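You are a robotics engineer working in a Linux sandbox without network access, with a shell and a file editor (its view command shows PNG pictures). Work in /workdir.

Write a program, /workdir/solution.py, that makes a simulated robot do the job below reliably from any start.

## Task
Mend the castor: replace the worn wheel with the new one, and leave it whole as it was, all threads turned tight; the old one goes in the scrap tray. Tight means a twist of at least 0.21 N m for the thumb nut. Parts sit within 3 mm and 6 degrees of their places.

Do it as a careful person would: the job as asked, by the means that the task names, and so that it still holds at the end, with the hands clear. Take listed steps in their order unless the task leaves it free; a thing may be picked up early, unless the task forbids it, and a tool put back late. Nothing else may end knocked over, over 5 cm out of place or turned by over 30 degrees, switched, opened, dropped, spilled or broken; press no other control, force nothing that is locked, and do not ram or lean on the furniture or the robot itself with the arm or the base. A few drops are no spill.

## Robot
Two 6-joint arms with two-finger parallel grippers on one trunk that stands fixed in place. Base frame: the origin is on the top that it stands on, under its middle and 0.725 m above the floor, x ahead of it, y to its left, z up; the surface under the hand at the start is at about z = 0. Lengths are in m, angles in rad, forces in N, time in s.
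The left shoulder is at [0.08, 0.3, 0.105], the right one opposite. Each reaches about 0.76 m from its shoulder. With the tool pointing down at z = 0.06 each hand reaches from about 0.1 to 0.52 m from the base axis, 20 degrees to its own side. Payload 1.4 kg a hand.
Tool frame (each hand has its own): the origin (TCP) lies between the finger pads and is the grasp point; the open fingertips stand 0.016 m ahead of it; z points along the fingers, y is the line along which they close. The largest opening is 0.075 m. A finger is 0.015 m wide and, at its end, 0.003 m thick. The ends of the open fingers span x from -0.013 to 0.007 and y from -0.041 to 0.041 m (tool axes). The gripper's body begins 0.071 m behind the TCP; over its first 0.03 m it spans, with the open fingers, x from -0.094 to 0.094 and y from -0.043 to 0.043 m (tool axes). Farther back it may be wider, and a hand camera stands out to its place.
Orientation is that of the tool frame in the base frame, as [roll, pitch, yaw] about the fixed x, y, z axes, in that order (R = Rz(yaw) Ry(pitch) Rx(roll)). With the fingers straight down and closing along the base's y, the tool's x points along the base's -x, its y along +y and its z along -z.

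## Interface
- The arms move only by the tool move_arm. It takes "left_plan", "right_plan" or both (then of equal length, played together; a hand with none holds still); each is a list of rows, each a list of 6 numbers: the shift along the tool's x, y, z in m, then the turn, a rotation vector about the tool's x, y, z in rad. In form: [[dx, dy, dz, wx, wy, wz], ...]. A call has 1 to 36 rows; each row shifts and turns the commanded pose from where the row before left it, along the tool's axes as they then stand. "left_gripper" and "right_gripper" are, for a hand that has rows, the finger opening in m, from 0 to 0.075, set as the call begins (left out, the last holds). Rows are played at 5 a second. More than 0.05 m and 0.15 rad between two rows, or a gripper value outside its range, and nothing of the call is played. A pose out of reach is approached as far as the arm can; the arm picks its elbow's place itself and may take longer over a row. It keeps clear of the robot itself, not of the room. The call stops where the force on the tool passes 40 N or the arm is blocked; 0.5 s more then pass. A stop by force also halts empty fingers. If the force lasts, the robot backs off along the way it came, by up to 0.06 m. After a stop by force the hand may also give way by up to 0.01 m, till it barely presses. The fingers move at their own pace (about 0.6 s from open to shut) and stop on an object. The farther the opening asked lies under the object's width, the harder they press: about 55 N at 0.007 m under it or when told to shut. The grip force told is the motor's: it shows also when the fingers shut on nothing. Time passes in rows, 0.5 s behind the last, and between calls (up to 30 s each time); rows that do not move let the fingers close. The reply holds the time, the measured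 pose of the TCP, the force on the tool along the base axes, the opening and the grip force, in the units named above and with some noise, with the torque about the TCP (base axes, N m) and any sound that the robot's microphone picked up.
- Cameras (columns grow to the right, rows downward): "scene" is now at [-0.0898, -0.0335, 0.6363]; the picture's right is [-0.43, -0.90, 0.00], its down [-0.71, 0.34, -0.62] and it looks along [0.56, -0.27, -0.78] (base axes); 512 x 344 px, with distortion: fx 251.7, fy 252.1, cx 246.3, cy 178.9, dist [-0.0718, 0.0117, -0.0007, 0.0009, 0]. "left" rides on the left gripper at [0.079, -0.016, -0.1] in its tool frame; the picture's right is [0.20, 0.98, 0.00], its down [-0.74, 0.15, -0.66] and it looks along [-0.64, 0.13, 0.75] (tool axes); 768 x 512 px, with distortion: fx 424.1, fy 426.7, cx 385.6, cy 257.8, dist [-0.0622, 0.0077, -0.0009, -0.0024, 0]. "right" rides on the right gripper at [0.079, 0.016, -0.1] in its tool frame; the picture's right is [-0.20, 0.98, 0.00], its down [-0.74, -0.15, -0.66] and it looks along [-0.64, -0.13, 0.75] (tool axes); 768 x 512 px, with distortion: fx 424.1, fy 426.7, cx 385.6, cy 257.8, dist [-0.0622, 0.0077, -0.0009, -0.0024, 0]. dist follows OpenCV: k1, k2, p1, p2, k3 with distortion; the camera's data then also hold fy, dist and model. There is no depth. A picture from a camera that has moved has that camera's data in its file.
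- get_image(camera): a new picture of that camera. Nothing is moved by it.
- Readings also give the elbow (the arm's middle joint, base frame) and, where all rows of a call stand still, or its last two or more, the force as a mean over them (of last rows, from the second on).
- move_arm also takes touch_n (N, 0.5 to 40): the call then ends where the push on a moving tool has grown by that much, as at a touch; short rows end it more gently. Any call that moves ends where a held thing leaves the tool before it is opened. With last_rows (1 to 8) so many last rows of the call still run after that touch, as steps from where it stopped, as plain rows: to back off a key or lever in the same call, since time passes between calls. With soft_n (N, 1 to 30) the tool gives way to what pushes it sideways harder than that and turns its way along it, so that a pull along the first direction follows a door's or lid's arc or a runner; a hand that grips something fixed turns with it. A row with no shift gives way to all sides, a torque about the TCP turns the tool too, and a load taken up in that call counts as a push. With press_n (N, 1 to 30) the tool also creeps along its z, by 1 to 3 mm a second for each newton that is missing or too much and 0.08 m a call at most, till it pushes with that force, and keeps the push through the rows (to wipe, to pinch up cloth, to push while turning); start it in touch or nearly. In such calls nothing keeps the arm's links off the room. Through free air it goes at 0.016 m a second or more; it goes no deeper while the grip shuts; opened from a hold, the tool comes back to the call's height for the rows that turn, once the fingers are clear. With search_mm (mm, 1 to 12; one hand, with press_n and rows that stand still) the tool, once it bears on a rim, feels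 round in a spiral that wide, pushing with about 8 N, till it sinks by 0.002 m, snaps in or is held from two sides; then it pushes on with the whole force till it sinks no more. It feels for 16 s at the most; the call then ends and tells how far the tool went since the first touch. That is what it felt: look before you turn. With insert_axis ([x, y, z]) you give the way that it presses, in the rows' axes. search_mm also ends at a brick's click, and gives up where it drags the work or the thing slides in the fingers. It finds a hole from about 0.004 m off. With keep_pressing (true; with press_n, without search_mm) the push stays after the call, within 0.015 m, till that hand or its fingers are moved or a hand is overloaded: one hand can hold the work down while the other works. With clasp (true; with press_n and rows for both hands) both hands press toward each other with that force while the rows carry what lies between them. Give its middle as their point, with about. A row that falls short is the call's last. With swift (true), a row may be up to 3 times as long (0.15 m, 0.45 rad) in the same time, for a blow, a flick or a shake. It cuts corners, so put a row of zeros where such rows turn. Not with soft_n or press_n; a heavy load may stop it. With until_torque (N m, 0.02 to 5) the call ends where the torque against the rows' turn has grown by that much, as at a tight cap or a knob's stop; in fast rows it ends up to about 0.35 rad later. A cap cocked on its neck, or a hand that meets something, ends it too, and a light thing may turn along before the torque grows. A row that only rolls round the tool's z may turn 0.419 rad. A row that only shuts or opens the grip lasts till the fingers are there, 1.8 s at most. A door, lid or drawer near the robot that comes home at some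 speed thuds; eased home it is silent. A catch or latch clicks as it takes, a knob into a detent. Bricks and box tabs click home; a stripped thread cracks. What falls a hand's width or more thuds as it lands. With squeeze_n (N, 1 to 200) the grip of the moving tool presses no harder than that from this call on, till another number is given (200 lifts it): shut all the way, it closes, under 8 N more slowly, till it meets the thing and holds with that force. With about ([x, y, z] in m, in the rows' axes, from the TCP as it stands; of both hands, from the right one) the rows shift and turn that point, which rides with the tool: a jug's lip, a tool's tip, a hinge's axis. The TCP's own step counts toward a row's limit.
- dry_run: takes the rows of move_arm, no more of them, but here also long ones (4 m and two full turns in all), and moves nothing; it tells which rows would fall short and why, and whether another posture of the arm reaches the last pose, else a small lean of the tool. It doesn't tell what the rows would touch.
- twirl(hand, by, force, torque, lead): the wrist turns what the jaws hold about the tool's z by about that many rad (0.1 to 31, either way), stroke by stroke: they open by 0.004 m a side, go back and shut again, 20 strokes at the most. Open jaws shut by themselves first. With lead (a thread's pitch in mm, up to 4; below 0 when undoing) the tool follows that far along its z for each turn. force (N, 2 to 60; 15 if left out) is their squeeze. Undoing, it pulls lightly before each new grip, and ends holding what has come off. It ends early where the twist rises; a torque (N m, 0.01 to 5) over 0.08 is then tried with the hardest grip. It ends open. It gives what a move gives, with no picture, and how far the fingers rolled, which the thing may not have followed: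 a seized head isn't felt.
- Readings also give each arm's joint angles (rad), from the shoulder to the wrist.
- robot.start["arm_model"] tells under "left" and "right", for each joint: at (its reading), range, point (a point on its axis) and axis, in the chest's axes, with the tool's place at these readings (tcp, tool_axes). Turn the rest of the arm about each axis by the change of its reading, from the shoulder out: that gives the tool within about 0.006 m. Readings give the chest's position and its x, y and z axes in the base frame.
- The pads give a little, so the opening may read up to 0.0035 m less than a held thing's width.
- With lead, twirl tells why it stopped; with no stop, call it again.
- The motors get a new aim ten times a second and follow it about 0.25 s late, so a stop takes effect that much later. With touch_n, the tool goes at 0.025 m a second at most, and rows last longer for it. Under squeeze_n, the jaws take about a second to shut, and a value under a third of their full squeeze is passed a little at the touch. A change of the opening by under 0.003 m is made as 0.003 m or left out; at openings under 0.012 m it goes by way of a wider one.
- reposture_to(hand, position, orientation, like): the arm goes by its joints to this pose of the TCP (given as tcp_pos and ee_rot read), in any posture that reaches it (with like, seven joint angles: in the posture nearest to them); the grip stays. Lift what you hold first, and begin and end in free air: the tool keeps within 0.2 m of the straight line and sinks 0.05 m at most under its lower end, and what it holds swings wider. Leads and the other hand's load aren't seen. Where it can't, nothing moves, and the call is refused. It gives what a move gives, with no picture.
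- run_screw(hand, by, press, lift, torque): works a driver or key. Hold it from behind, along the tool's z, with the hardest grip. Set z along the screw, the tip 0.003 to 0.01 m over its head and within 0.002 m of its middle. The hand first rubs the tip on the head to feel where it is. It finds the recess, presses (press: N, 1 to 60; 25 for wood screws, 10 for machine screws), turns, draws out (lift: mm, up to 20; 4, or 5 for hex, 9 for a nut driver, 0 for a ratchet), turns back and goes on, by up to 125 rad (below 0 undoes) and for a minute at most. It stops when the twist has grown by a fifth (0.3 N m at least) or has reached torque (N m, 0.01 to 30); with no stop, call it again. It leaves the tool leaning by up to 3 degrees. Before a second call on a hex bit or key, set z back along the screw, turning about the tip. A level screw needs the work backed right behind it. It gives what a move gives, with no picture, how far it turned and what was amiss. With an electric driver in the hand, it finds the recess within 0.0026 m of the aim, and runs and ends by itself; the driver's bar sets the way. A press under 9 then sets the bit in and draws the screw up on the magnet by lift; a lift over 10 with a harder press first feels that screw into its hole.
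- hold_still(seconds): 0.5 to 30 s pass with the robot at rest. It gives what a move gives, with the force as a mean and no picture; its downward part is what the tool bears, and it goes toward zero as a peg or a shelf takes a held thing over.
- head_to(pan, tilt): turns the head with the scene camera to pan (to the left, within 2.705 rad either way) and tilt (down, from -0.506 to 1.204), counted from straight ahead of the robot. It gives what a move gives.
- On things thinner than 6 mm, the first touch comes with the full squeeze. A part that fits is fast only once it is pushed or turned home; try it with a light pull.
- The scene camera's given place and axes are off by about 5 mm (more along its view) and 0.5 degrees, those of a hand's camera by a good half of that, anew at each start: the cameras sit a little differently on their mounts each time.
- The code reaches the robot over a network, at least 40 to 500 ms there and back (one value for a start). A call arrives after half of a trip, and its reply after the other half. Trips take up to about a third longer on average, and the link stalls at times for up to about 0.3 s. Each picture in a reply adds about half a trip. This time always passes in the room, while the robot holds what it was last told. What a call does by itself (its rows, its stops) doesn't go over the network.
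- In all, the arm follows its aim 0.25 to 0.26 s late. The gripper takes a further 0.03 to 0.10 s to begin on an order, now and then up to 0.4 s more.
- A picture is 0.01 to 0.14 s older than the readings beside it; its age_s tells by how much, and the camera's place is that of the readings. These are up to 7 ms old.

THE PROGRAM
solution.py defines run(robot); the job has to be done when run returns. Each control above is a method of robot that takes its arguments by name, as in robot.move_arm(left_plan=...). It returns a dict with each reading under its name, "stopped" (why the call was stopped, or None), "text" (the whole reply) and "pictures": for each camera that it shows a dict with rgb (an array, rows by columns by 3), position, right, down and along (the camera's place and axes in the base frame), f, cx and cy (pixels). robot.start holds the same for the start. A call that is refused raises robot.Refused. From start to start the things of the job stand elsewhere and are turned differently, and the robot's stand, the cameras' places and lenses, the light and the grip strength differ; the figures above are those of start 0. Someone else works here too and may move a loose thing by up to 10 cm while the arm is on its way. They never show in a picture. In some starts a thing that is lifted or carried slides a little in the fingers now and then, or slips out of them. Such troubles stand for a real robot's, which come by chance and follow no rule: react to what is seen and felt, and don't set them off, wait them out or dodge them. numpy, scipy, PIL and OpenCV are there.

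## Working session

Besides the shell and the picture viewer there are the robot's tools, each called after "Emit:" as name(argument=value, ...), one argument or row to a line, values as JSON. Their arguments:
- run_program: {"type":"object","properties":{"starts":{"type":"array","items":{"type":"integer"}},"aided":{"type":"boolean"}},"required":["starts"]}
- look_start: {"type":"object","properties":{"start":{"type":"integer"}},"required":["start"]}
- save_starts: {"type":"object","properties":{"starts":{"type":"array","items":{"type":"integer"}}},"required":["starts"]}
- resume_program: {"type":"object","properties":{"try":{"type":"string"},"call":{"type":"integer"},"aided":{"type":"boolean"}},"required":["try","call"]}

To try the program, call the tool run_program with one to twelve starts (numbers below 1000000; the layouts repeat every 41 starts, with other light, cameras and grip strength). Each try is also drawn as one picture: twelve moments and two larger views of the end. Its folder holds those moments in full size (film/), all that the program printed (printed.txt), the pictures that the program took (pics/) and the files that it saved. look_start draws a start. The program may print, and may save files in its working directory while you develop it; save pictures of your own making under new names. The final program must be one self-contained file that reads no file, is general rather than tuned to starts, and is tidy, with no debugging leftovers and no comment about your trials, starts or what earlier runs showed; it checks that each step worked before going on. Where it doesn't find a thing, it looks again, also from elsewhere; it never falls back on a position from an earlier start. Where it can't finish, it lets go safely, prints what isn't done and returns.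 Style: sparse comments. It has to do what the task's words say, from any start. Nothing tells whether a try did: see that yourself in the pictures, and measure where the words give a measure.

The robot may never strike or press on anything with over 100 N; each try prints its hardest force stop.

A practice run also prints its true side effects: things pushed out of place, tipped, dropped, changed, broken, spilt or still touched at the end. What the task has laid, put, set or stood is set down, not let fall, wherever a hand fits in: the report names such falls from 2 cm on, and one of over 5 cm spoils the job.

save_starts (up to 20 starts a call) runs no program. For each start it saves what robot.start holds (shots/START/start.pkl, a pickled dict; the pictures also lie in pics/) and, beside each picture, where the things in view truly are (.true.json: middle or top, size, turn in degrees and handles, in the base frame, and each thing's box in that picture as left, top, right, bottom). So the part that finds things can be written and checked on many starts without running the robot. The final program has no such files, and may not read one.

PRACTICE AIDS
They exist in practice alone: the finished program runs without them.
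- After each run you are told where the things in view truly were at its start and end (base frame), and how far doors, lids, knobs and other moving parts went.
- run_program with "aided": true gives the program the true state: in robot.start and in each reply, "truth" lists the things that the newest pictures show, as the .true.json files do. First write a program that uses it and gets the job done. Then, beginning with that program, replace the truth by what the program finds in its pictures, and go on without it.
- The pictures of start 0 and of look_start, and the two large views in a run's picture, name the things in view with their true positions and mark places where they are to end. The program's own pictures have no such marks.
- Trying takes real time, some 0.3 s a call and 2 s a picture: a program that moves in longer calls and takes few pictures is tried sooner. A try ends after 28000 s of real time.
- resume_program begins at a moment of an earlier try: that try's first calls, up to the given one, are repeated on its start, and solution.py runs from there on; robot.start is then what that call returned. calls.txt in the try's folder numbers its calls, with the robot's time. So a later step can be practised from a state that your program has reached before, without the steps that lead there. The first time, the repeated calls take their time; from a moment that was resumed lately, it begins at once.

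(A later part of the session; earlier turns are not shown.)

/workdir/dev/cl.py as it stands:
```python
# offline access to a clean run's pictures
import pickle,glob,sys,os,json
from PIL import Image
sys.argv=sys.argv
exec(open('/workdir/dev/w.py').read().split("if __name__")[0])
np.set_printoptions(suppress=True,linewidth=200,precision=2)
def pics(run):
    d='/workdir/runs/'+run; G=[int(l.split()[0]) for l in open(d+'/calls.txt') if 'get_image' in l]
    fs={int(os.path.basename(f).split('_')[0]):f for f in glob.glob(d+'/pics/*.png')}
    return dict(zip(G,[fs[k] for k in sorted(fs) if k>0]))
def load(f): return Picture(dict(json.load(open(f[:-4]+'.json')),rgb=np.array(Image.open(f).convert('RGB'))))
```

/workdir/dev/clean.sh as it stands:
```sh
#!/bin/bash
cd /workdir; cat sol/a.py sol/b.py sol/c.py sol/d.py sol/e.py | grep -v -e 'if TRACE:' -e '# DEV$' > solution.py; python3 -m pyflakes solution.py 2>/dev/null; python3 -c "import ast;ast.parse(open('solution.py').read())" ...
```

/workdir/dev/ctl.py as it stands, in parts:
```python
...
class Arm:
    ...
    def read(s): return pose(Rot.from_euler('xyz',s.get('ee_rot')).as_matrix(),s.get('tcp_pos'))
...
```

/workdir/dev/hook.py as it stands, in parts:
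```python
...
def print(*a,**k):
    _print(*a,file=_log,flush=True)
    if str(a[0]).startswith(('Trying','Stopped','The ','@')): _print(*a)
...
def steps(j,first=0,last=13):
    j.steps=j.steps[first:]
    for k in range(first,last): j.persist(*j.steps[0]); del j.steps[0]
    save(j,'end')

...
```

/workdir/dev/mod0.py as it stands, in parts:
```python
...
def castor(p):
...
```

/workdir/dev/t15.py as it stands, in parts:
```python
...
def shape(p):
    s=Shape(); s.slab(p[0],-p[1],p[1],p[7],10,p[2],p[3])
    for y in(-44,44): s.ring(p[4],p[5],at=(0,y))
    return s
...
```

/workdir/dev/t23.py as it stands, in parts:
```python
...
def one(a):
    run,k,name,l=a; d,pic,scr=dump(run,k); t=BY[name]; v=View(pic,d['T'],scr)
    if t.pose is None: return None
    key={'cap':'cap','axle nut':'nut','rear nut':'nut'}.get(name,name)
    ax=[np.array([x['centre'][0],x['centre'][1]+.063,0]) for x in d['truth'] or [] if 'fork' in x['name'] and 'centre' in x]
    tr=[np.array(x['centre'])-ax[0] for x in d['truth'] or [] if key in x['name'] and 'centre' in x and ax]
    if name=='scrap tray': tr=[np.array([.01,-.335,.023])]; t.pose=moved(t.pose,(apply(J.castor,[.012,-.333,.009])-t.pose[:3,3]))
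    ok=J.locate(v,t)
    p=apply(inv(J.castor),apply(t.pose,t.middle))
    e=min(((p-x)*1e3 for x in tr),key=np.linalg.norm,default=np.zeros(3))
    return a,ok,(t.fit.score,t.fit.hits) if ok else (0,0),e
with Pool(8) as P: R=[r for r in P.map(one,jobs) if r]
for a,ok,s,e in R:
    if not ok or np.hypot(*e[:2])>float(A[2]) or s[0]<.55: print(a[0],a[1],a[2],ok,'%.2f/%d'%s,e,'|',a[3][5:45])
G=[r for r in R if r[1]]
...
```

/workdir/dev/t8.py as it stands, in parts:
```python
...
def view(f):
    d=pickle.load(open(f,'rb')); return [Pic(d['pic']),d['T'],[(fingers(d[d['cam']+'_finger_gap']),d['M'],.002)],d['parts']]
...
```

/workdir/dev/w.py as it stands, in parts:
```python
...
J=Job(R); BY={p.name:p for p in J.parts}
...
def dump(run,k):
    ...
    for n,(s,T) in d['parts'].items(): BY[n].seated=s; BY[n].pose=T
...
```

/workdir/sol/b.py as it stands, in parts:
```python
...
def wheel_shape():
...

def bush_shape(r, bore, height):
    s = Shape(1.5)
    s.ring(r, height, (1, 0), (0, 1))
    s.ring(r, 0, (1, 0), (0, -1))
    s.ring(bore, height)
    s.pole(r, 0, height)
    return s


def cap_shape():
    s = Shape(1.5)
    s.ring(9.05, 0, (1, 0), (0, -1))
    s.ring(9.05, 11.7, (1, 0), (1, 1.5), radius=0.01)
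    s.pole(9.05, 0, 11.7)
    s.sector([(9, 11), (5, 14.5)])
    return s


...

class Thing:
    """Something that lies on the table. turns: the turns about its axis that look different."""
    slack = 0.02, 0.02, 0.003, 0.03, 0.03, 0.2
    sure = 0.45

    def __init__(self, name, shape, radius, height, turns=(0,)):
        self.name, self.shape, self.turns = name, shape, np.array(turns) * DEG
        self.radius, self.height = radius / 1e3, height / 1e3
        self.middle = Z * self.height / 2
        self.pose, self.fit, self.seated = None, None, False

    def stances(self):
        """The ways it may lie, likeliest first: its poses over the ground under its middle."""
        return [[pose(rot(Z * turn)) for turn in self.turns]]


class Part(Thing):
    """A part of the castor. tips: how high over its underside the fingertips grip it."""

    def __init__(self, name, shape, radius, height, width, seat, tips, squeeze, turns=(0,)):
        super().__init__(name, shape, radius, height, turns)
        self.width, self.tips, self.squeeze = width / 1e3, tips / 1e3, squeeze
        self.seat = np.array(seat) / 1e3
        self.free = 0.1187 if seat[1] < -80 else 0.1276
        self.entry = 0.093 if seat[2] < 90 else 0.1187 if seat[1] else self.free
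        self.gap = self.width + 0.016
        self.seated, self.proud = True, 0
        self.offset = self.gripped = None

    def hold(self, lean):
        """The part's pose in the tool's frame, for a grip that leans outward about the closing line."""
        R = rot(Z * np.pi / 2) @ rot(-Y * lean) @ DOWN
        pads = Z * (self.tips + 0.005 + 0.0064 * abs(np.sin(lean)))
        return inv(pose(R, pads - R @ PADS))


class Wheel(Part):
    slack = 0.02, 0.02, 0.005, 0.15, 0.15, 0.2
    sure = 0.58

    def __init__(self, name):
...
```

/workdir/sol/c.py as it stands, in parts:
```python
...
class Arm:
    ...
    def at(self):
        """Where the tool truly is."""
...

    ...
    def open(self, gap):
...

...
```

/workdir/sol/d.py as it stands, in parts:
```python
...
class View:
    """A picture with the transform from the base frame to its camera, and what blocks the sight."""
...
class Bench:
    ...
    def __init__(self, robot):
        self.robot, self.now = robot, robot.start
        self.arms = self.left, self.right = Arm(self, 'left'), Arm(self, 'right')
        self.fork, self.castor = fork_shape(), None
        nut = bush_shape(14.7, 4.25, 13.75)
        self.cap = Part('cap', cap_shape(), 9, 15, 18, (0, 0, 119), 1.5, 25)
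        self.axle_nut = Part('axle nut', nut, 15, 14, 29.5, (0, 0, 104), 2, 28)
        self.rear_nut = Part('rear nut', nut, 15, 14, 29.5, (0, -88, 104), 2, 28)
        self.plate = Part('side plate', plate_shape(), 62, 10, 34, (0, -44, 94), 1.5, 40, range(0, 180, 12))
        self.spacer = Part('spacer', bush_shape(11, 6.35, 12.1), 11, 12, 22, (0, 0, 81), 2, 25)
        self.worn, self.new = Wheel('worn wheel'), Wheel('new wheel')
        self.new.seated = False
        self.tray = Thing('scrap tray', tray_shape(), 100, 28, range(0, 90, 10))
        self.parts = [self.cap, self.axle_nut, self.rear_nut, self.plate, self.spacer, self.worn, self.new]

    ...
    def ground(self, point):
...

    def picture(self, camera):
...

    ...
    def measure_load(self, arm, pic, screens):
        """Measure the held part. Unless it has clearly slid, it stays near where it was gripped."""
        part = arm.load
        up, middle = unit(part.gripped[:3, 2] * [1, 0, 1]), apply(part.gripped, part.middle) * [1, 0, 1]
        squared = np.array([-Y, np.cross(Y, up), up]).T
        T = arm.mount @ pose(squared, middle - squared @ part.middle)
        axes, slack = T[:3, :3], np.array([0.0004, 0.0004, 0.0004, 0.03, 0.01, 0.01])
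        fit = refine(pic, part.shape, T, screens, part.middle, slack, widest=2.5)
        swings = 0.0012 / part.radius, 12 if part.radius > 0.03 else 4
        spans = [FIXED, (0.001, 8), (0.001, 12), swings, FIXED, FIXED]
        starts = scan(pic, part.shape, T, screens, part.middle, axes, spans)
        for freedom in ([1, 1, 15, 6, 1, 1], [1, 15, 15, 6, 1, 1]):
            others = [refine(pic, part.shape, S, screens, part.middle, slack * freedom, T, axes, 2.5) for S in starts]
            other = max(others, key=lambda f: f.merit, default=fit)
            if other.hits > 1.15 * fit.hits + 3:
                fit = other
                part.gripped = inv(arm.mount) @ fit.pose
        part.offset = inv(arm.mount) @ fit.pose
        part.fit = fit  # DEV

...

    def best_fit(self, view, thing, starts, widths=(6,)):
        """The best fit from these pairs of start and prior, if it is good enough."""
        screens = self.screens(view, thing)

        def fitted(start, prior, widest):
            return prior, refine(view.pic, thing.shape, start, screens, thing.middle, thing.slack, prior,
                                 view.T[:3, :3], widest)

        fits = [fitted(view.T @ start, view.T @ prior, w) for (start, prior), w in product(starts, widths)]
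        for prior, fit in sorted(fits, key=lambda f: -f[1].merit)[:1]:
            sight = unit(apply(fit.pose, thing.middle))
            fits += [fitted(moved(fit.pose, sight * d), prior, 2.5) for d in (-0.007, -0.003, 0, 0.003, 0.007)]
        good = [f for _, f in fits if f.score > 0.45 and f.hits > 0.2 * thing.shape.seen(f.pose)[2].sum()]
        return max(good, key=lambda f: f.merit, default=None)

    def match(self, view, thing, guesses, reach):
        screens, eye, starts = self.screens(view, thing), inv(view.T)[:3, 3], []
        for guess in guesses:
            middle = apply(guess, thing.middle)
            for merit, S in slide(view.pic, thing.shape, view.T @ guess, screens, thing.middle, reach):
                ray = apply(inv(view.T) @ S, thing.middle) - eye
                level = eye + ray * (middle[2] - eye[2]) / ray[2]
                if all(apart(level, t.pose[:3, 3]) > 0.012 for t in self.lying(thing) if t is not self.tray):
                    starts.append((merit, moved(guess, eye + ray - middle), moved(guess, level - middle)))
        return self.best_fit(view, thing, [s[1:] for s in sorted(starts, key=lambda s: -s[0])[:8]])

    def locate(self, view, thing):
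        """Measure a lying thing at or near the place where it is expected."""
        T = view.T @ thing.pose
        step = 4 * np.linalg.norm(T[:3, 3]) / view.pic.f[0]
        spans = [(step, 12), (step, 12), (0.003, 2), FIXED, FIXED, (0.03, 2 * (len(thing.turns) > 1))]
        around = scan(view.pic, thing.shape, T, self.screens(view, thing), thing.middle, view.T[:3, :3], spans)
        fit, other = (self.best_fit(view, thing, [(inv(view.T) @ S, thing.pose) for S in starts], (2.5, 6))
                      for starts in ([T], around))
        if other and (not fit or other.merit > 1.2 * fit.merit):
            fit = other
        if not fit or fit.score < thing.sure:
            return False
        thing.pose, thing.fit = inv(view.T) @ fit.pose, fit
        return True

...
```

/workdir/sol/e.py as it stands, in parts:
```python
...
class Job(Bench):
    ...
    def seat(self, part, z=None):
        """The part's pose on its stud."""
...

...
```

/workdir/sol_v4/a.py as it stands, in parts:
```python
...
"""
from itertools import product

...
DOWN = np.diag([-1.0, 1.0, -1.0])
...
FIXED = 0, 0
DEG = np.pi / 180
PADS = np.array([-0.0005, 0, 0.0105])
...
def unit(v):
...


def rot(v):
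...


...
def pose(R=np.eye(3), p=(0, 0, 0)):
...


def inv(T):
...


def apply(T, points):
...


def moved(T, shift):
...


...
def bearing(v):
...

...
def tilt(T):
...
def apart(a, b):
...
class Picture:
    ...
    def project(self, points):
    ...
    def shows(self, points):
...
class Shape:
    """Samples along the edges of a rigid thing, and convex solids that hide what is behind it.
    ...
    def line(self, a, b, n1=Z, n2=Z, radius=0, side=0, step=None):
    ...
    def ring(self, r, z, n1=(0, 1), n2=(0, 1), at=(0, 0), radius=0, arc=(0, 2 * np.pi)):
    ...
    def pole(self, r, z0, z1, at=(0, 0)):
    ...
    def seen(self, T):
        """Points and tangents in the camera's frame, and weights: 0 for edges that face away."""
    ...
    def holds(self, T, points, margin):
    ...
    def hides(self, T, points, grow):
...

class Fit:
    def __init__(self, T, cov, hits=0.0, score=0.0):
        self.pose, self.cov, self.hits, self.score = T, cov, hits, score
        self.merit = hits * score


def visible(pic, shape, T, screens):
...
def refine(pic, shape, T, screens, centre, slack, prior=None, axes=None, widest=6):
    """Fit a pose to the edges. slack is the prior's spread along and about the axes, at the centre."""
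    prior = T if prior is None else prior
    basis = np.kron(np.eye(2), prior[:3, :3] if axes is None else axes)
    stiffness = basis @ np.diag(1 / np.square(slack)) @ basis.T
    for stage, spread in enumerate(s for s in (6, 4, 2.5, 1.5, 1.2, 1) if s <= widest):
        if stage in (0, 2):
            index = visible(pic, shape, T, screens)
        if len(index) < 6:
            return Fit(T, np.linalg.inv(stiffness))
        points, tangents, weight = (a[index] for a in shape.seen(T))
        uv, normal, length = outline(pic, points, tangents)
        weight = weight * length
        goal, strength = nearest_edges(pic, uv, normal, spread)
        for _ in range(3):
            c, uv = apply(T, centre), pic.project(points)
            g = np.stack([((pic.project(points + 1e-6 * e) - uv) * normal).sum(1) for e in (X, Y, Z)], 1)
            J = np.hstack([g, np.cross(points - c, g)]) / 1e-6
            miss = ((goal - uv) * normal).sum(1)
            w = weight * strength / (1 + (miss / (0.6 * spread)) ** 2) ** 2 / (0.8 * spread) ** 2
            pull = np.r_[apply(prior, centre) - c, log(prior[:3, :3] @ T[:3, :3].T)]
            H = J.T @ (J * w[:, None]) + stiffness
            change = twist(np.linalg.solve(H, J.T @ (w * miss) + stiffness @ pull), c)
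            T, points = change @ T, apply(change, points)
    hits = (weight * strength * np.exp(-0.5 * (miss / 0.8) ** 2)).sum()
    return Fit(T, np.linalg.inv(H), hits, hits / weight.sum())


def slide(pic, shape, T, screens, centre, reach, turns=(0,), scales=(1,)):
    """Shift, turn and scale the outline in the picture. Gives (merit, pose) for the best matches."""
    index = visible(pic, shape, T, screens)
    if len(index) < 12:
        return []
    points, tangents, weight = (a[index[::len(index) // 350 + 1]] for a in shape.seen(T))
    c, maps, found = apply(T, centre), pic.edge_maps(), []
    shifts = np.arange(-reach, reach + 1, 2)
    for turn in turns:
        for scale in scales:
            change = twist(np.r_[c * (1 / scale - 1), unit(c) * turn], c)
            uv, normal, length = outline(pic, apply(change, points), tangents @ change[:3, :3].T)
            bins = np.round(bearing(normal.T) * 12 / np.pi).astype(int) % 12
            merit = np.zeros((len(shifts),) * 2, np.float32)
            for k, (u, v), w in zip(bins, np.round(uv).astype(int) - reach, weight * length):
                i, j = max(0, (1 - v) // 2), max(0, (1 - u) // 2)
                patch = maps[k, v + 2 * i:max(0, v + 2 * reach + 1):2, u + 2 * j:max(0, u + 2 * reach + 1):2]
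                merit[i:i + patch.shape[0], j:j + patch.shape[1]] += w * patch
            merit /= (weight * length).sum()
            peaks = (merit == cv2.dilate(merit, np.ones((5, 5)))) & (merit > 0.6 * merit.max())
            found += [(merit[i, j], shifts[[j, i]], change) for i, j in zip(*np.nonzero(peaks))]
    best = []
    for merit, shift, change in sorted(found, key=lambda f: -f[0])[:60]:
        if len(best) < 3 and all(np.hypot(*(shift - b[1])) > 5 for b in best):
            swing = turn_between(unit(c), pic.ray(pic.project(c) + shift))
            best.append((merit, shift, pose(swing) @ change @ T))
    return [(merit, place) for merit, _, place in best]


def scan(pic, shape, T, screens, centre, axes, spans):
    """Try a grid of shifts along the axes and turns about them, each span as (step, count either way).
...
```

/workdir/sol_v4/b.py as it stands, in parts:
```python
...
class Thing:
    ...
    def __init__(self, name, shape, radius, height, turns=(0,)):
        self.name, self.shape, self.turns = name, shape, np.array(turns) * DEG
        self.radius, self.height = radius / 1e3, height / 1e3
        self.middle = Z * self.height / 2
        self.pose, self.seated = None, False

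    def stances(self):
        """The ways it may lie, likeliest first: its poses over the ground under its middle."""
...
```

```bash
cd /workdir && python3 - <<'E'
def sub(f,a,b):
    s=open(f).read(); assert s.count(a)==1,(f,a,s.count(a)); open(f,'w').write(s.replace(a,b))
def cut(f,a,b,new):
    s=open(f).read(); i=s.index(a); k=s.index(b,i) if b else len(s); open(f,'w').write(s[:i]+new+s[k:])
B,D,E='sol/b.py','sol/d.py','sol/e.py'
cut(B,'def bush_shape','def cap_shape','''def bush_shape(bore, *steps):
    """Each step: radius, bottom and top, from the top one down."""
    s = Shape(1.5)
    s.ring(steps[0][0], steps[0][2], (1, 0), (0, 1))
    s.ring(bore, steps[0][2])
    s.ring(bore, 0, (0, -1), (0, -1))
    for r, bottom, top in steps:
        s.ring(r, bottom, (1, 0), (0, -1))
        s.pole(r, bottom, top)
    return s


''')
sub(B,"    s.ring(9.05, 0, (1, 0), (0, -1))\n","    s.ring(3.85, 0, (0, -1), (0, -1))\n    s.ring(9.05, 0, (1, 0), (0, -1))\n")
cut(B,'class Thing:',None,'''class Thing:
    """Something that lies on the table. turns: the turns about its axis that look different."""
    sure = 0.45

    def __init__(self, name, shape, radius, height, turns=(0,)):
        self.name, self.shape, self.turns = name, shape, np.array(turns) * DEG
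        self.radius, self.height = radius / 1e3, height / 1e3
        self.middle = Z * self.height / 2
        self.pose, self.fit, self.seated = None, None, False

    def depth(self, T):
        """How far it reaches below its middle."""
        return self.radius * np.sin(tilt(T)) + self.height / 2 * np.cos(tilt(T))

    def foot(self, T):
        return apply(T, self.middle) - Z * self.depth(T)

    def resting(self, R):
        """Its pose in this attitude, over the ground under its middle."""
        return pose(R, Z * self.depth(R) - R @ self.middle)

    def stances(self):
        """Groups of ways it may lie, likeliest first, each with the heights it may lie at."""
        return [([pose(rot(Z * turn)) for turn in self.turns], [0])]

    def slack(self, T):
        return 0.02, 0.02, 0.003, 0.03, 0.03, 0.2

    def askew(self, T):
        return False


class Part(Thing):
    """A part of the castor. tips: how high over its underside the fingertips grip it."""

    def __init__(self, name, shape, radius, height, width, seat, tips, squeeze, turns=(0,)):
        super().__init__(name, shape, radius, height, turns)
        self.width, self.tips, self.squeeze = width / 1e3, tips / 1e3, squeeze
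        self.seat = np.array(seat) / 1e3
        self.free = 0.1187 if seat[1] < -80 else 0.1276
        self.entry = 0.093 if seat[2] < 90 else 0.1187 if seat[1] else self.free
        self.gap = self.width + 0.016
        self.seated, self.proud = True, 0
        self.offset = self.gripped = None
        self.lifted = self.righting = False

    def hold(self, lean, pads=None):
        """The part's pose in the tool's frame, for a grip that leans outward about the closing line."""
        R = rot(Z * np.pi / 2) @ rot(-Y * lean) @ DOWN
        if pads is None:
            pads = Z * (self.tips + 0.005 + 0.0064 * abs(np.sin(lean)))
        return inv(pose(R, pads - R @ PADS))


class SmallPart(Part):
    """A round part that may land any way up, and on top of other things."""
    sure = 0.55
    steepest = 180

    def tipped(self, *angles):
        return [self.resting(rot(Z * heading) @ rot(X * angle * DEG)) for angle in angles if angle <= self.steepest
                for heading in np.linspace(0, 2 * np.pi, max(1, round(12 * np.sin(angle * DEG))), False)]

    def stances(self):
        return [(self.tipped(0, 180), [0]), (self.tipped(90), [0]),
                (self.tipped(0, 30, 60, 90, 120, 150, 180), [0, 0.024, 0.045, 0.066, 0.104])]

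    def slack(self, T):
        tipping = 0.2 if self.askew(T) else 0.03
        return 0.02, 0.02, 0.008 if self.foot(T)[2] > 0.018 else 0.003, tipping, tipping, 0.2

    def askew(self, T):
        return T[2, 2] < np.cos(15 * DEG) or self.foot(T)[2] > 0.018


class Wheel(Part):
    sure = 0.58

    def __init__(self, name):
        super().__init__(name, wheel_shape(), 62, 44, 36, (0, 0, 37), 32, 45)

    def depth(self, T):
        return self.height / 2

    def stances(self):
        tilts = [rot(rot(Z * a) @ X * 14 * DEG) for a in np.arange(8) * np.pi / 4]
        return super().stances() + [([self.resting(R) for R in tilts], [0])]

    def slack(self, T):
        return 0.02, 0.02, 0.005, 0.15, 0.15, 0.2


''')
cut(D,"        nut = bush_shape","        self.plate =","""        nut = bush_shape(4.15, (14.8, 4, 14), (9, 0, 4))
        self.cap = SmallPart('cap', cap_shape(), 9, 15, 18, (0, 0, 119), 1.5, 25)
        self.axle_nut = SmallPart('axle nut', nut, 15, 14, 29.5, (0, 0, 104), 3.5, 28)
        self.rear_nut = SmallPart('rear nut', nut, 15, 14, 29.5, (0, -88, 104), 3.5, 28)
""")
sub(D,"Part('spacer', bush_shape(11, 6.35, 12.1), 11, 12, 22, (0, 0, 81), 2, 25)\n","SmallPart('spacer', bush_shape(6.35, (11, 0, 12.1)), 11, 12, 22, (0, 0, 81), 2, 25)\n        self.spacer.steepest = 90\n")
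sub(D,'''"""Measure the held part. Unless it has clearly slid, it stays near where it was gripped."""''','''"""Measure the held part. It stays near where it was gripped, unless it has clearly moved:

        sideways while it still stood, along its axis once it is lifted."""''')
cut(D,"        starts = scan(pic, part.shape, T, screens, part.middle, axes, spans)","        part.offset = inv(arm.mount)",'''        slack *= [1, 1, 15, 6, 1, 1] if part.lifted else [1, 15, 1, 6, 1, 1]
        for start in scan(pic, part.shape, T, screens, part.middle, axes, spans):
            other = refine(pic, part.shape, start, screens, part.middle, slack, T, axes, 2.5)
            if other.hits > 1.15 * fit.hits + 3:
                fit = other
                part.gripped = inv(arm.mount) @ fit.pose
''')
sub(D,"spans = [FIXED, (0.001, 8), (0.001, 12), swings, FIXED, FIXED]","spans = [FIXED, (0.001, 8), (0.001, 12 if part.lifted else 1), swings, FIXED, FIXED]")
cut(D,"    def best_fit",None,'''    def best_fit(self, view, thing, starts, widths=(6,)):
        """The best fit from these pairs of start and prior, if it is good enough."""
        screens = self.screens(view, thing)

        def fitted(start, prior, widest):
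            return prior, refine(view.pic, thing.shape, start, screens, thing.middle, thing.slack(prior),
                                 view.T @ prior, view.T[:3, :3], widest)

        fits = [fitted(view.T @ start, prior, w) for (start, prior), w in product(starts, widths)]
        for prior, fit in sorted(fits, key=lambda f: -f[1].merit)[:1]:
            sight = unit(apply(fit.pose, thing.middle))
            fits += [fitted(moved(fit.pose, sight * d), prior, 2.5) for d in (-0.007, -0.003, 0, 0.003, 0.007)]
        good = [f for _, f in fits if f.score > 0.45 and f.hits > 0.2 * thing.shape.seen(f.pose)[2].sum()]
        return max(good, key=lambda f: f.merit, default=None)

    def vacant(self, thing, point):
        """Whether a thing may be here: short of the leaflet, and not where another part is known to be."""
        others = [apply(self.castor, p.seat) if p.seated else apply(p.pose, p.middle) for p in self.parts
                  if p not in (thing, self.plate) and (p.seated or p.pose is not None)]
        return apply(inv(self.castor), point)[0] < 0.19 and all(apart(point, p) > 0.014 for p in others)

    def match(self, view, thing, guesses, reach):
        screens, eye, starts = self.screens(view, thing), inv(view.T)[:3, 3], []
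        for guess in guesses:
            middle = apply(guess, thing.middle)
            for merit, S in slide(view.pic, thing.shape, view.T @ guess, screens, thing.middle, reach):
                ray = apply(inv(view.T) @ S, thing.middle) - eye
                level = eye + ray * (middle[2] - eye[2]) / ray[2]
                starts.append((merit, level, moved(guess, eye + ray - middle), moved(guess, level - middle)))
        starts = (s[2:] for s in sorted(starts, key=lambda s: -s[0]) if self.vacant(thing, s[1]))
        return self.best_fit(view, thing, list(islice(starts, 8 + len(guesses) // 50)))

    def locate(self, view, thing):
        """Measure a lying thing at or near the place where it is expected."""
        T = view.T @ thing.pose
        step = 4 * np.linalg.norm(T[:3, 3]) / view.pic.f[0]
        spans = [(step, 12), (step, 12), (0.003, 2), FIXED, FIXED, (0.03, 2 * (len(thing.turns) > 1))]
        around = scan(view.pic, thing.shape, T, self.screens(view, thing), thing.middle, view.T[:3, :3], spans)
        fit, *others = (self.best_fit(view, thing, [(inv(view.T) @ S, thing.pose) for S in starts], (2.5, 6))
                        for starts in ([T], around))
        if isinstance(thing, SmallPart):
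            foot = thing.foot(thing.pose)
            others += [self.match(view, thing, [moved(S, foot) for S in stances], 40)
                       for stances, _ in thing.stances()[:3 if thing.askew(thing.pose) else 2]]
        for other in filter(None, others):
            if not fit or other.merit > 1.2 * fit.merit and other.score > fit.score - 0.03:
                fit = other
        if not fit or fit.score < thing.sure:
            return False
        thing.pose, thing.fit = inv(view.T) @ fit.pose, fit
        return True

    def spots(self, view, thing, step, height):
        """Places all over the view where a thing could lie: on the table, or at this height on another."""
        eye, obstacles = inv(view.T), self.obstacles(thing)
        for uv in product(*(np.arange(step / 2, size, step) for size in view.pic.size)):
            ray = eye[:3, :3] @ view.pic.ray(uv)
            point = eye[:3, 3] + ray * (height + thing.middle[2] - eye[2, 3]) / min(ray[2], -0.01)
            x, y, _ = apply(inv(self.castor), point)
            if -0.3 < x < 0.2 and abs(y) < 0.6 and apart(point, eye[:3, 3]) < 3 * eye[2, 3]:
                if not height:
                    yield self.ground(point)
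                elif any(shape.holds(T, [point - thing.middle], 0.018) for shape, T in obstacles):
                    yield point - thing.middle

    def search(self, view, thing):
        """Look for a thing all over this view."""
        step, best = 32 if isinstance(thing, Wheel) and view.pic.size[0] < 600 else 80, None
        for stances, heights in thing.stances():
            spots = [spot for height in heights for spot in self.spots(view, thing, step, height)]
            fit = self.match(view, thing, [moved(S, p) for p in spots for S in stances], step // 2 + 6)
            if fit and (best is None or fit.score > best.score):
                best = fit
            if best and best.score > 0.7:
                break
        if best:
            thing.pose, thing.fit = inv(view.T) @ best.pose, best
        return bool(best)


''')
sub('sol/a.py',"from itertools import product","from itertools import islice, product")
E
cat > dev/t33.py <<'E'
# offline: search for dropped parts, also in views without them
exec(open('/workdir/dev/cl.py').read())
import time
from multiprocessing import Pool
cv2.setNumThreads(1)
cases=pickle.load(open('/workdir/dev/drops.pk','rb'))
def one(c):
    run,k,name,c,t,y=c; d,pic,scr=dump(run,k); part=BY[name]; part.seated=False; part.pose=None; t0=time.time()
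    for n in ('axle nut','rear nut'): BY[n].seat=np.array([0,0 if n[0]=='a' else -.088,.104])
    v=View(pic,d['T'],scr); p=apply(d['T'],c+d['castor'][:3,3])[None]
    vis=pic.shows(p)[0] and not any(s.hides(T,p,g)[0] for s,T,g in J.screens(v,part))
    ok=J.search(v,part); s='%s %d %s %s %d vis%d'%(run[4:],k,name,np.round(c*1e3),t,vis)
    if ok:
        m=apply(part.pose,part.middle)-d['castor'][:3,3]; e=np.linalg.norm(m-c)*1e3
        s+=' -> %s %.2f/%d e%.0f tilt %.0f'%('OK' if e<12 else 'FALSE',part.fit.score,part.fit.hits,e,np.degrees(np.arccos(part.pose[2,2])))+('' if e<12 else ' at %s'%np.round(m*1e3))
    return s+' %.0fs'%(time.time()-t0)
with Pool(2) as P:
    for s in P.imap(one,[c for c in cases if apart(c[3],BY[c[2]].seat)>.004]): print(s,flush=True)
E
timeout 570 python3 dev/t33.py
```

```text
0 11 cap [-105.  -84.    9.] 154 vis0 -> FALSE 0.98/9 e230 tilt 93 at [ 18. 110.  18.] 4s
0 12 cap [-105.  -84.    9.] 154 vis0 -> FALSE 0.78/43 e102 tilt 90 at [-31. -67.  77.] 24s
0 18 axle nut [12. 38. 80.] 163 vis1 -> FALSE 0.55/50 e37 tilt 63 at [-2. 67. 63.] 35s
0 19 axle nut [12. 38. 80.] 163 vis1 31s
0 25 rear nut [159. -46.  14.] 90 vis1 -> FALSE 0.66/40 e230 tilt 119 at [  56. -252.   25.] 35s
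0 26 rear nut [159. -46.  14.] 90 vis0 -> FALSE 0.62/51 e270 tilt 35 at [  6. 171.  64.] 28s
0 41 spacer [ 28. -17.  75.] 0 vis1 -> FALSE 0.75/50 e284 tilt 92 at [-98. 229.  11.] 4s
0 42 spacer [ 28. -17.  75.] 0 vis1 -> FALSE 0.65/52 e490 tilt 27 at [-27. 465.  11.] 16s
1 11 cap [-77. -35.  17.] 180 vis0 -> FALSE 0.95/37 e44 tilt 85 at [-43. -62.  18.] 4s
1 12 cap [-77. -35.  17.] 180 vis1 -> OK 0.94/78 e1 tilt 179 1s
1 25 rear nut [ 45. -72.  37.] 90 vis0 -> FALSE 0.74/54 e426 tilt 93 at [-100.  329.   23.] 5s
1 26 rear nut [ 45. -72.  37.] 90 vis0 -> FALSE 0.76/32 e731 tilt 1 at [-253.  595.    7.] 1s
1 41 spacer [-13. -26.  43.] 90 vis0 -> FALSE 0.87/51 e274 tilt 90 at [ -67. -294.   20.] 4s
1 42 spacer [-13. -26.  43.] 90 vis0 -> FALSE 0.80/61 e364 tilt 84 at [-158. -358.   12.] 4s
17 11 cap [67. 87. 18.] 90 vis1 -> FALSE 0.77/41 e226 tilt 88 at [-104.  235.    9.] 4s
17 12 cap [67. 87. 18.] 90 vis0 -> FALSE 0.71/20 e545 tilt 0 at [-83. 611.   7.] 1s
17 18 axle nut [  6. -28. 111.] 0 vis1 -> FALSE 0.72/52 e342 tilt 90 at [-99. 282.  15.] 4s
17 19 axle nut [  6. -28. 111.] 0 vis1 -> FALSE 0.60/43 e444 tilt 77 at [-102.  392.   15.] 29s
17 25 rear nut [-171.  -91.   14.] 90 vis0 -> FALSE 0.71/43 e261 tilt 64 at [  38. -247.   28.] 33s
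17 26 rear nut [-171.  -91.   14.] 90 vis0 -> FALSE 0.51/36 e458 tilt 73 at [-105.  362.   25.] 30s
17 38 spacer [-26. -25.  34.] 137 vis0 -> FALSE 0.85/45 e325 tilt 90 at [-99. 291.  11.] 4s
3 11 cap [-180.   -7.    8.] 180 vis0 -> FALSE 0.75/41 e308 tilt 88 at [-100.  290.    9.] 4s
3 12 cap [-180.   -7.    8.] 180 vis0 -> FALSE 0.91/36 e159 tilt 83 at [-36. -10.  75.] 25s
3 18 axle nut [-84. -27.  16.] 180 vis0 -> FALSE 0.82/30 e458 tilt 98 at [ 11. 421.  24.] 5s
3 19 axle nut [-84. -27.  16.] 180 vis1 -> FALSE 0.90/46 e351 tilt 101 at [-211.  301.   15.] 5s
3 25 rear nut [-145. -209.    7.] 0 vis0 -> FALSE 0.66/54 e366 tilt 87 at [-98. 154.  14.] 32s
3 26 rear nut [-145. -209.    7.] 0 vis0 30s
34 11 cap [25. 53. 18.] 90 vis0 -> FALSE 0.76/41 e270 tilt 85 at [-97. 293.   9.] 4s
34 12 cap [25. 53. 18.] 90 vis0 -> FALSE 0.77/42 e320 tilt 86 at [-161.  314.    9.] 4s
34 44 spacer [-110.   58.    6.] 180 vis1 -> OK 0.88/85 e9 tilt 1 1s
37 11 cap [35. -8. 32.] 86 vis0 -> FALSE 0.91/35 e103 tilt 83 at [-42. -74.  18.] 4s
37 12 cap [35. -8. 32.] 86 vis0 -> FALSE 0.72/40 e574 tilt 88 at [-207. -528.    9.] 4s
37 18 axle nut [34.  1. 55.] 85 vis0 -> FALSE 0.57/62 e516 tilt 156 at [  27. -514.   24.] 33s
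37 19 axle nut [34.  1. 55.] 85 vis0 -> FALSE 0.64/66 e126 tilt 90 at [ -28. -105.   80.] 32s
37 25 rear nut [ 11. -65. 117.] 90 vis1 -> FALSE 0.71/54 e283 tilt 93 at [-99. 179.  24.] 4s
37 26 rear nut [ 11. -65. 117.] 90 vis1 -> FALSE 0.57/46 e555 tilt 93 at [-216.  432.   15.] 33s
37 43 spacer [-20.  25.  33.] 150 vis0 -> FALSE 0.65/50 e273 tilt 93 at [ -68. -243.   56.] 17s
37 44 spacer [-20.  25.  33.] 150 vis0 -> FALSE 0.69/54 e579 tilt 92 at [-204. -524.   11.] 17s
4 11 cap [-31.   1.  31.] 0 vis0 -> FALSE 0.75/41 e236 tilt 83 at [-99. 226.  18.] 4s
4 12 cap [-31.   1.  31.] 0 vis0 -> FALSE 0.77/42 e362 tilt 84 at [-160.  338.    9.] 5s
4 18 axle nut [-14.  26.  78.] 62 vis1 -> FALSE 0.58/83 e309 tilt 65 at [-38. 334.  84.] 31s
4 19 axle nut [-14.  26.  78.] 62 vis1 -> FALSE 0.62/71 e97 tilt 84 at [-89.  26.  16.] 32s
5 11 cap [  80. -124.   17.] 180 vis1 -> FALSE 0.92/35 e143 tilt 83 at [-44. -52.  18.] 4s
5 12 cap [  80. -124.   17.] 180 vis0 -> FALSE 0.70/39 e177 tilt 117 at [16. 29. 78.] 23s
5 18 axle nut [-32.   0.  72.] 86 vis1 33s
5 19 axle nut [-32.   0.  72.] 86 vis1 -> FALSE 0.47/37 e129 tilt 93 at [ -16. -125.   46.] 29s
5 46 spacer [ 24. -28.  42.] 91 vis0 -> FALSE 0.73/57 e91 tilt 57 at [ -8. -63. 120.] 17s
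5 47 spacer [ 24. -28.  42.] 91 vis0 -> FALSE 0.73/53 e58 tilt 43 at [ 79. -24.  58.] 16s
```

```bash
cd /workdir && python3 - <<'E'
def sub(f,a,b):
    s=open(f).read(); assert s.count(a)==1,(f,a,s.count(a)); open(f,'w').write(s.replace(a,b))
A,B,D,E='sol/a.py','sol/b.py','sol/d.py','sol/e.py'
sub(A,'''class Fit:
    def __init__(self, T, cov, hits=0.0, score=0.0):
        self.pose, self.cov, self.hits, self.score = T, cov, hits, score
''','''class Fit:
    """hits counts the samples that met an edge; score is their share, least its lowest in any direction."""

    def __init__(self, T, cov, hits=0.0, score=0.0, least=0.0):
        self.pose, self.cov, self.hits, self.score, self.least = T, cov, hits, score, least
''')
sub(A,'''    hits = (weight * strength * np.exp(-0.5 * (miss / 0.8) ** 2)).sum()
    return Fit(T, np.linalg.inv(H), hits, hits / weight.sum())
''','''    met = weight * strength * np.exp(-0.5 * (miss / 0.8) ** 2)
    facing = np.cos(bearing(normal.T) - np.arange(8)[:, None] * np.pi / 8) ** 8
    least = (facing @ met / (facing @ weight + 0.5)).min()
    return Fit(T, np.linalg.inv(H), met.sum(), met.sum() / weight.sum(), least)
''')
sub(A,"turns=(0,), scales=(1,)):\n    \"\"\"Shift, turn and scale the outline in the picture. Gives (merit, pose) for the best matches.\"\"\"",
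"turns=(0,), scales=(1,), sides=1):\n    \"\"\"Shift, turn and scale the outline in the picture. Gives (merit, pose) for the best matches.\n\n    The edges are sorted by direction into so many sides, of which the worst counts.\"\"\"")
sub(A,"merit = np.zeros((len(shifts),) * 2, np.float32)","merit = np.zeros((sides, len(shifts), len(shifts)), np.float32)")
sub(A,"                merit[i:i + patch.shape[0], j:j + patch.shape[1]] += w * patch\n            merit /= (weight * length).sum()\n",
"                merit[k * sides // 12, i:i + patch.shape[0], j:j + patch.shape[1]] += w * patch\n            totals = np.bincount(bins * sides // 12, weight * length, sides) + 1\n            merit = (merit / totals[:, None, None]).min(0)\n")
sub(D,"slide(view.pic, thing.shape, view.T @ guess, screens, thing.middle, reach):","slide(view.pic, thing.shape, view.T @ guess, screens, thing.middle, reach,\n                                  sides=thing.sides):")
sub(B,"    sure = 0.45\n","    sure, sides = 0.45, 1\n")
sub(B,"    sure = 0.55\n    steepest = 180\n","    sure, sides, steepest = 0.55, 3, 180\n")
s=open('dev/t33.py').read()
s=s.replace("%.2f/%d e%.0f tilt %.0f'%('OK' if e<12 else 'FALSE',part.fit.score,","%.2f %.2f/%d e%.0f tilt %.0f'%('OK' if e<12 else 'FALSE',part.fit.least,part.fit.score,")
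open('dev/t33.py','w').write(s)
sub(D,"if f.score > 0.45 and f.hits > 0.2 * thing.shape.seen(f.pose)[2].sum()]","if f.score > 0.45 and f.hits > 0.2 * thing.shape.seen(f.pose)[2].sum()\n                and (thing.sides == 1 or f.least > 0.3)]")
sub(D,"if fit and (best is None or fit.score > best.score):","if fit and (best is None or fit.least > best.least):")
sub(D,"if best and best.score > 0.7:","if best and best.least > 0.65:")
E
timeout 570 python3 dev/t33.py | sed 's/\. /,/g; s/ \+/ /g' | awk '/vis1/||/FALSE/'
```

```text
0 11 cap [-105, -84, 9.] 154 vis0 -> FALSE 0.34 0.78/46 e297 tilt 47 at [ 170,-197, 11.] 27s
0 12 cap [-105, -84, 9.] 154 vis0 -> FALSE 0.57 0.90/16 e161 tilt 88 at [ 32,-168, 18.] 23s
0 18 axle nut [12,38,80.] 163 vis1 -> OK 0.80 0.85/96 e2 tilt 164 35s
0 19 axle nut [12,38,80.] 163 vis1 -> OK 0.75 0.81/65 e1 tilt 164 29s
0 25 rear nut [159,-46, 14.] 90 vis1 -> FALSE 0.47 0.70/66 e208 tilt 59 at [-27, 7, 89.] 33s
0 26 rear nut [159,-46, 14.] 90 vis0 -> FALSE 0.39 0.50/61 e254 tilt 147 at [ -3,145, 60.] 30s
0 41 spacer [ 28,-17, 75.] 0 vis1 -> OK 0.72 0.78/73 e2 tilt 2 19s
0 42 spacer [ 28,-17, 75.] 0 vis1 -> OK 0.80 0.85/73 e1 tilt 1 16s
1 11 cap [-77,-35, 17.] 180 vis0 -> FALSE 0.75 0.89/52 e393 tilt 153 at [ -78,-428, 15.] 1s
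1 12 cap [-77,-35, 17.] 180 vis1 -> OK 0.85 0.94/78 e1 tilt 179 1s
1 25 rear nut [ 45,-72, 37.] 90 vis0 -> FALSE 0.56 0.65/51 e130 tilt 175 at [-77,-33, 15.] 33s
1 26 rear nut [ 45,-72, 37.] 90 vis0 -> FALSE 0.43 0.62/63 e127 tilt 53 at [-29, 21, 80.] 31s
1 41 spacer [-13,-26, 43.] 90 vis0 -> FALSE 0.63 0.80/58 e61 tilt 95 at [-32, 16, 83.] 18s
1 42 spacer [-13,-26, 43.] 90 vis0 -> FALSE 0.40 0.69/56 e286 tilt 43 at [-208,-233, 13.] 16s
17 11 cap [67,87,18.] 90 vis1 -> OK 0.42 0.60/31 e5 tilt 131 23s
17 12 cap [67,87,18.] 90 vis0 -> FALSE 0.62 0.90/42 e220 tilt 53 at [ 9,-121, 58.] 23s
17 18 axle nut [ 6,-28,111.] 0 vis1 -> OK 0.73 0.82/90 e1 tilt 0 28s
17 19 axle nut [ 6,-28,111.] 0 vis1 -> FALSE 0.57 0.76/37 e134 tilt 100 at [ 30,-126, 23.] 27s
17 25 rear nut [-171, -91, 14.] 90 vis0 -> FALSE 0.72 0.85/77 e212 tilt 1 at [ 7,-27,110.] 33s
17 26 rear nut [-171, -91, 14.] 90 vis0 -> FALSE 0.65 0.76/37 e206 tilt 103 at [ 32,-123, 24.] 26s
17 38 spacer [-26,-25, 34.] 137 vis0 -> FALSE 0.45 0.56/30 e149 tilt 0 at [68,90,15.] 17s
3 11 cap [-180, -7, 8.] 180 vis0 -> FALSE 0.54 0.77/39 e167 tilt 112 at [-27, -9, 74.] 26s
3 12 cap [-180, -7, 8.] 180 vis0 -> FALSE 0.32 0.69/38 e179 tilt 108 at [-29,-73, 77.] 26s
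3 18 axle nut [-84,-27, 16.] 180 vis0 -> FALSE 0.46 0.55/81 e382 tilt 112 at [-18,345, 69.] 33s
3 19 axle nut [-84,-27, 16.] 180 vis1 -> OK 0.78 0.82/126 e8 tilt 180 1s
3 25 rear nut [-145,-209, 7.] 0 vis0 -> FALSE 0.52 0.75/66 e222 tilt 122 at [ 64,-252, 69.] 32s
3 26 rear nut [-145,-209, 7.] 0 vis0 -> FALSE 0.77 0.81/125 e195 tilt 180 at [-82,-25, 8.] 1s
34 11 cap [25,53,18.] 90 vis0 -> FALSE 0.40 0.79/43 e184 tilt 50 at [175,160, 11.] 21s
34 12 cap [25,53,18.] 90 vis0 -> FALSE 0.56 0.84/14 e217 tilt 88 at [ 24,-164, 18.] 23s
34 44 spacer [-110, 58, 6.] 180 vis1 -> OK 0.80 0.88/85 e9 tilt 1 1s
37 11 cap [35,-8,32.] 86 vis0 -> FALSE 0.38 0.71/15 e270 tilt 92 at [ -81,-250, 9.] 24s
37 12 cap [35,-8,32.] 86 vis0 -> FALSE 0.58 0.87/44 e81 tilt 84 at [-25, 25, 75.] 24s
37 18 axle nut [34, 1,55.] 85 vis0 -> FALSE 0.56 0.67/39 e59 tilt 82 at [-14,-28, 75.] 31s
37 19 axle nut [34, 1,55.] 85 vis0 -> FALSE 0.39 0.59/66 e636 tilt 157 at [-189,-593, 14.] 33s
37 25 rear nut [ 11,-65,117.] 90 vis1 -> OK 0.70 0.79/94 e1 tilt 89 33s
37 26 rear nut [ 11,-65,117.] 90 vis1 -> FALSE 0.61 0.73/36 e111 tilt 99 at [ 26,-123, 24.] 30s
37 43 spacer [-20, 25, 33.] 150 vis0 -> FALSE 0.40 0.52/18 e284 tilt 88 at [ -82,-251, 11.] 17s
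37 44 spacer [-20, 25, 33.] 150 vis0 -> FALSE 0.50 0.64/49 e58 tilt 87 at [-40, 22, 87.] 16s
4 11 cap [-31, 1, 31.] 0 vis0 -> FALSE 0.45 0.56/41 e326 tilt 117 at [-13,323, 82.] 23s
4 12 cap [-31, 1, 31.] 0 vis0 -> FALSE 0.41 0.67/27 e506 tilt 95 at [-223, 469, 9.] 21s
4 18 axle nut [-14, 26, 78.] 62 vis1 -> FALSE 0.45 0.53/76 e305 tilt 161 at [-37,330, 81.] 31s
4 19 axle nut [-14, 26, 78.] 62 vis1 -> FALSE 0.49 0.54/61 e505 tilt 83 at [-169, 503, 16.] 32s
5 11 cap [ 80,-124, 17.] 180 vis1 -> OK 0.46 0.67/25 e12 tilt 94 22s
5 12 cap [ 80,-124, 17.] 180 vis0 -> FALSE 0.47 0.88/37 e189 tilt 80 at [-23, 24, 75.] 22s
5 18 axle nut [-32, 0, 72.] 86 vis1 -> FALSE 0.45 0.59/49 e50 tilt 69 at [10,24,84.] 29s
5 19 axle nut [-32, 0, 72.] 86 vis1 -> FALSE 0.34 0.50/52 e37 tilt 31 at [-8,28,76.] 29s
5 46 spacer [ 24,-28, 42.] 91 vis0 -> FALSE 0.43 0.74/53 e71 tilt 69 at [12,26,87.] 18s
5 47 spacer [ 24,-28, 42.] 91 vis0 -> FALSE 0.41 0.71/42 e82 tilt 80 at [-28, 24, 79.] 15s
```

```bash
cd /workdir && python3 - <<'E'
def sub(f,a,b):
    s=open(f).read(); assert s.count(a)==1,(f,a,s.count(a)); open(f,'w').write(s.replace(a,b))
A,B,D,E='sol/a.py','sol/b.py','sol/d.py','sol/e.py'
sub(B,'''    """Something that lies on the table. turns: the turns about its axis that look different."""
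    sure, sides = 0.45, 1
''','''    """Something that lies on the table. turns: the turns about its axis that look different.

    A fit's rating must pass likely to be followed, and certain to be believed after a search."""
    likely, certain, sides = 0.45, 0.55, 1
''')
sub(B,'''    def askew(self, T):
        return False
''','''    def rating(self, pic, fit):
        return fit.score

    def askew(self, T):
        return False
''')
sub(B,"    sure, sides, steepest = 0.55, 3, 180\n","    likely, certain, sides, steepest = 0.35, 0.62, 3, 180\n")
sub(B,'''    def askew(self, T):
        return T[2, 2] < np.cos(15 * DEG) or self.foot(T)[2] > 0.018


''','''    def rating(self, pic, fit):
        return fit.least

    def askew(self, T):
        return T[2, 2] < np.cos(15 * DEG) or self.foot(T)[2] > 0.018


class Cap(SmallPart):
    def rating(self, pic, fit):
        inside = pic.project(apply(fit.pose, 0.7 * self.shape.edges[:, :3] + 0.3 * self.middle))
        u, v = np.clip(inside, 0, pic.size - 1).astype(int).T
        r, g, b = pic.rgb[v, u].T
        yellow = (b < 0.38 * g) & (g > 0.45 * r)
        fit.yellow = yellow.mean(), np.median(b / (g + 1.)), np.median(g / (r + 1.))  # DEV
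        return fit.least + 0.2 if yellow.mean() > 0.4 else 0


''')
sub(B,"    sure = 0.58\n","    likely = 0.58\n")
sub(D,"SmallPart('cap'","Cap('cap'")
sub(D,'''        good = [f for _, f in fits if f.score > 0.45 and f.hits > 0.2 * thing.shape.seen(f.pose)[2].sum()
                and (thing.sides == 1 or f.least > 0.3)]
''','''        good = [f for _, f in fits if f.hits > 0.2 * thing.shape.seen(f.pose)[2].sum()
                and thing.rating(view.pic, f) > min(0.45, thing.likely)]
''')
sub(D,'''            if not fit or other.merit > 1.2 * fit.merit and other.score > fit.score - 0.03:
                fit = other
        if not fit or fit.score < thing.sure:
            return False
        thing.pose, thing.fit = inv(view.T) @ fit.pose, fit
        return True
''','''            if not fit or other.merit > 1.2 * fit.merit and other.score > fit.score - 0.03:
                fit = other
        rating = thing.rating(view.pic, fit) if fit else 0
        if rating < thing.likely:
            return 0
        thing.pose = inv(view.T) @ fit.pose
        thing.fit = fit  # DEV
        return rating
''')
sub(D,'''"""Measure a lying thing at or near the place where it is expected."""''','''"""Measure a lying thing at or near the place where it is expected. Gives the rating, or 0."""''')
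s=open(D).read(); i=s.index("    def search(self")
open(D,'w').write(s[:i]+'''    def search(self, view, thing):
        """Look for a thing all over this view. Gives the best fit's rating, or 0."""
        step, rating = 32 if isinstance(thing, Wheel) and view.pic.size[0] < 600 else 80, 0
        for stances, heights in thing.stances():
            spots = [spot for height in heights for spot in self.spots(view, thing, step, height)]
            fit = self.match(view, thing, [moved(S, p) for p in spots for S in stances], step // 2 + 6)
            if fit and thing.rating(view.pic, fit) > rating:
                thing.pose, rating = inv(view.T) @ fit.pose, thing.rating(view.pic, fit)
                thing.fit = fit  # DEV
            if rating > 0.7:
                break
        return rating


''')
sub(B,"        self.pose, self.fit, self.seated = None, None, False\n","        self.pose, self.seated = None, False\n        self.fit = None  # DEV\n")
s=open('dev/t23.py').read()
s=s.replace("return a,ok,(t.fit.score,t.fit.hits) if ok else (0,0),e","return a,ok,(ok,t.fit.hits) if ok else (0,0),e,np.degrees(np.arccos(t.pose[2,2])),getattr(t.fit,'yellow',(0,0,0))")
s=s.replace("for a,ok,s,e in R:\n    if not ok or np.hypot(*e[:2])>float(A[2]) or s[0]<.55: print(a[0],a[1],a[2],ok,'%.2f/%d'%s,e,","for a,ok,s,e,tl,y in R:\n    if not ok or np.hypot(*e[:2])>float(A[2]) or s[0]<.55 or tl>12: print(a[0],a[1],a[2],'%.2f/%d'%s,e,round(tl),")
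s=s.replace("Pool(8)","Pool(2)").replace("    if t.pose is None: return None\n","    if t.pose is None: return None\n    t.fit=None\n")
s+='''np.set_printoptions(precision=2)
for n in sorted({r[0][2] for r in R}):
    g=[r for r in G if r[0][2]==n]; print(n,len(g),'rating',np.percentile([r[2][0] for r in g],[0,5,25,50]),'err',np.median([np.abs(r[3]) for r in g],0),np.mean([r[3] for r in g],0))
    if n=='cap': print(np.percentile([r[5] for r in g],[0,5,50,95,100],axis=0).T)
'''
open('dev/t23.py','w').write(s)
E
time python3 dev/t23.py 032 'cap|nut|spacer' 5
```

```text
032_101 64 rear nut 0.00/0 [-13.8 -48.4  -0.5] 0 |  rear nut NOT FOUND
032_113 61 spacer 0.00/0 [-42.3 -30.6  -0.6] 0 |  spacer NOT FOUND
032_65 26 rear nut 0.00/0 [-87.7  -4.7  -0.4] 0 |  rear nut NOT FOUND
032_65 27 rear nut 0.00/0 [-87.7  -4.7  -0.4] 0 |  rear nut NOT FOUND
032_99 19 axle nut 0.70/91 [-1.1  5.7  0.7] 0 |  axle nut 0.74/81 at [-145.7    2.1    0
032_99 91 cap 0.87/36 [5.3 1.9 2.7] 0 |  cap 0.78/36 at [-119.7  -76.6    3.2] t
184 found 180 mean score 0.814 err [0.5 0.9 1.1] [ 0.2  0.6 -0.5]
axle nut 44 rating [0.67 0.68 0.69 0.71] err [0.54 0.92 0.81] [ 0.08  0.48 -0.14]
cap 48 rating [0.82 0.88 0.94 1.01] err [0.41 0.97 1.32] [ 0.74  0.85 -0.94]
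[[0.74 0.85 0.98 1.   1.  ]
 [0.06 0.08 0.15 0.21 0.27]
 [0.56 0.57 0.67 0.71 0.72]]
rear nut 44 rating [0.63 0.66 0.69 0.72] err [0.35 0.92 1.07] [ 0.05  1.04 -1.12]
spacer 44 rating [0.66 0.69 0.74 0.81] err [0.79 0.87 1.2 ] [-0.09 -0.11  0.08]
real	2m0.645s
user	3m47.838s
sys	0m7.382s
```

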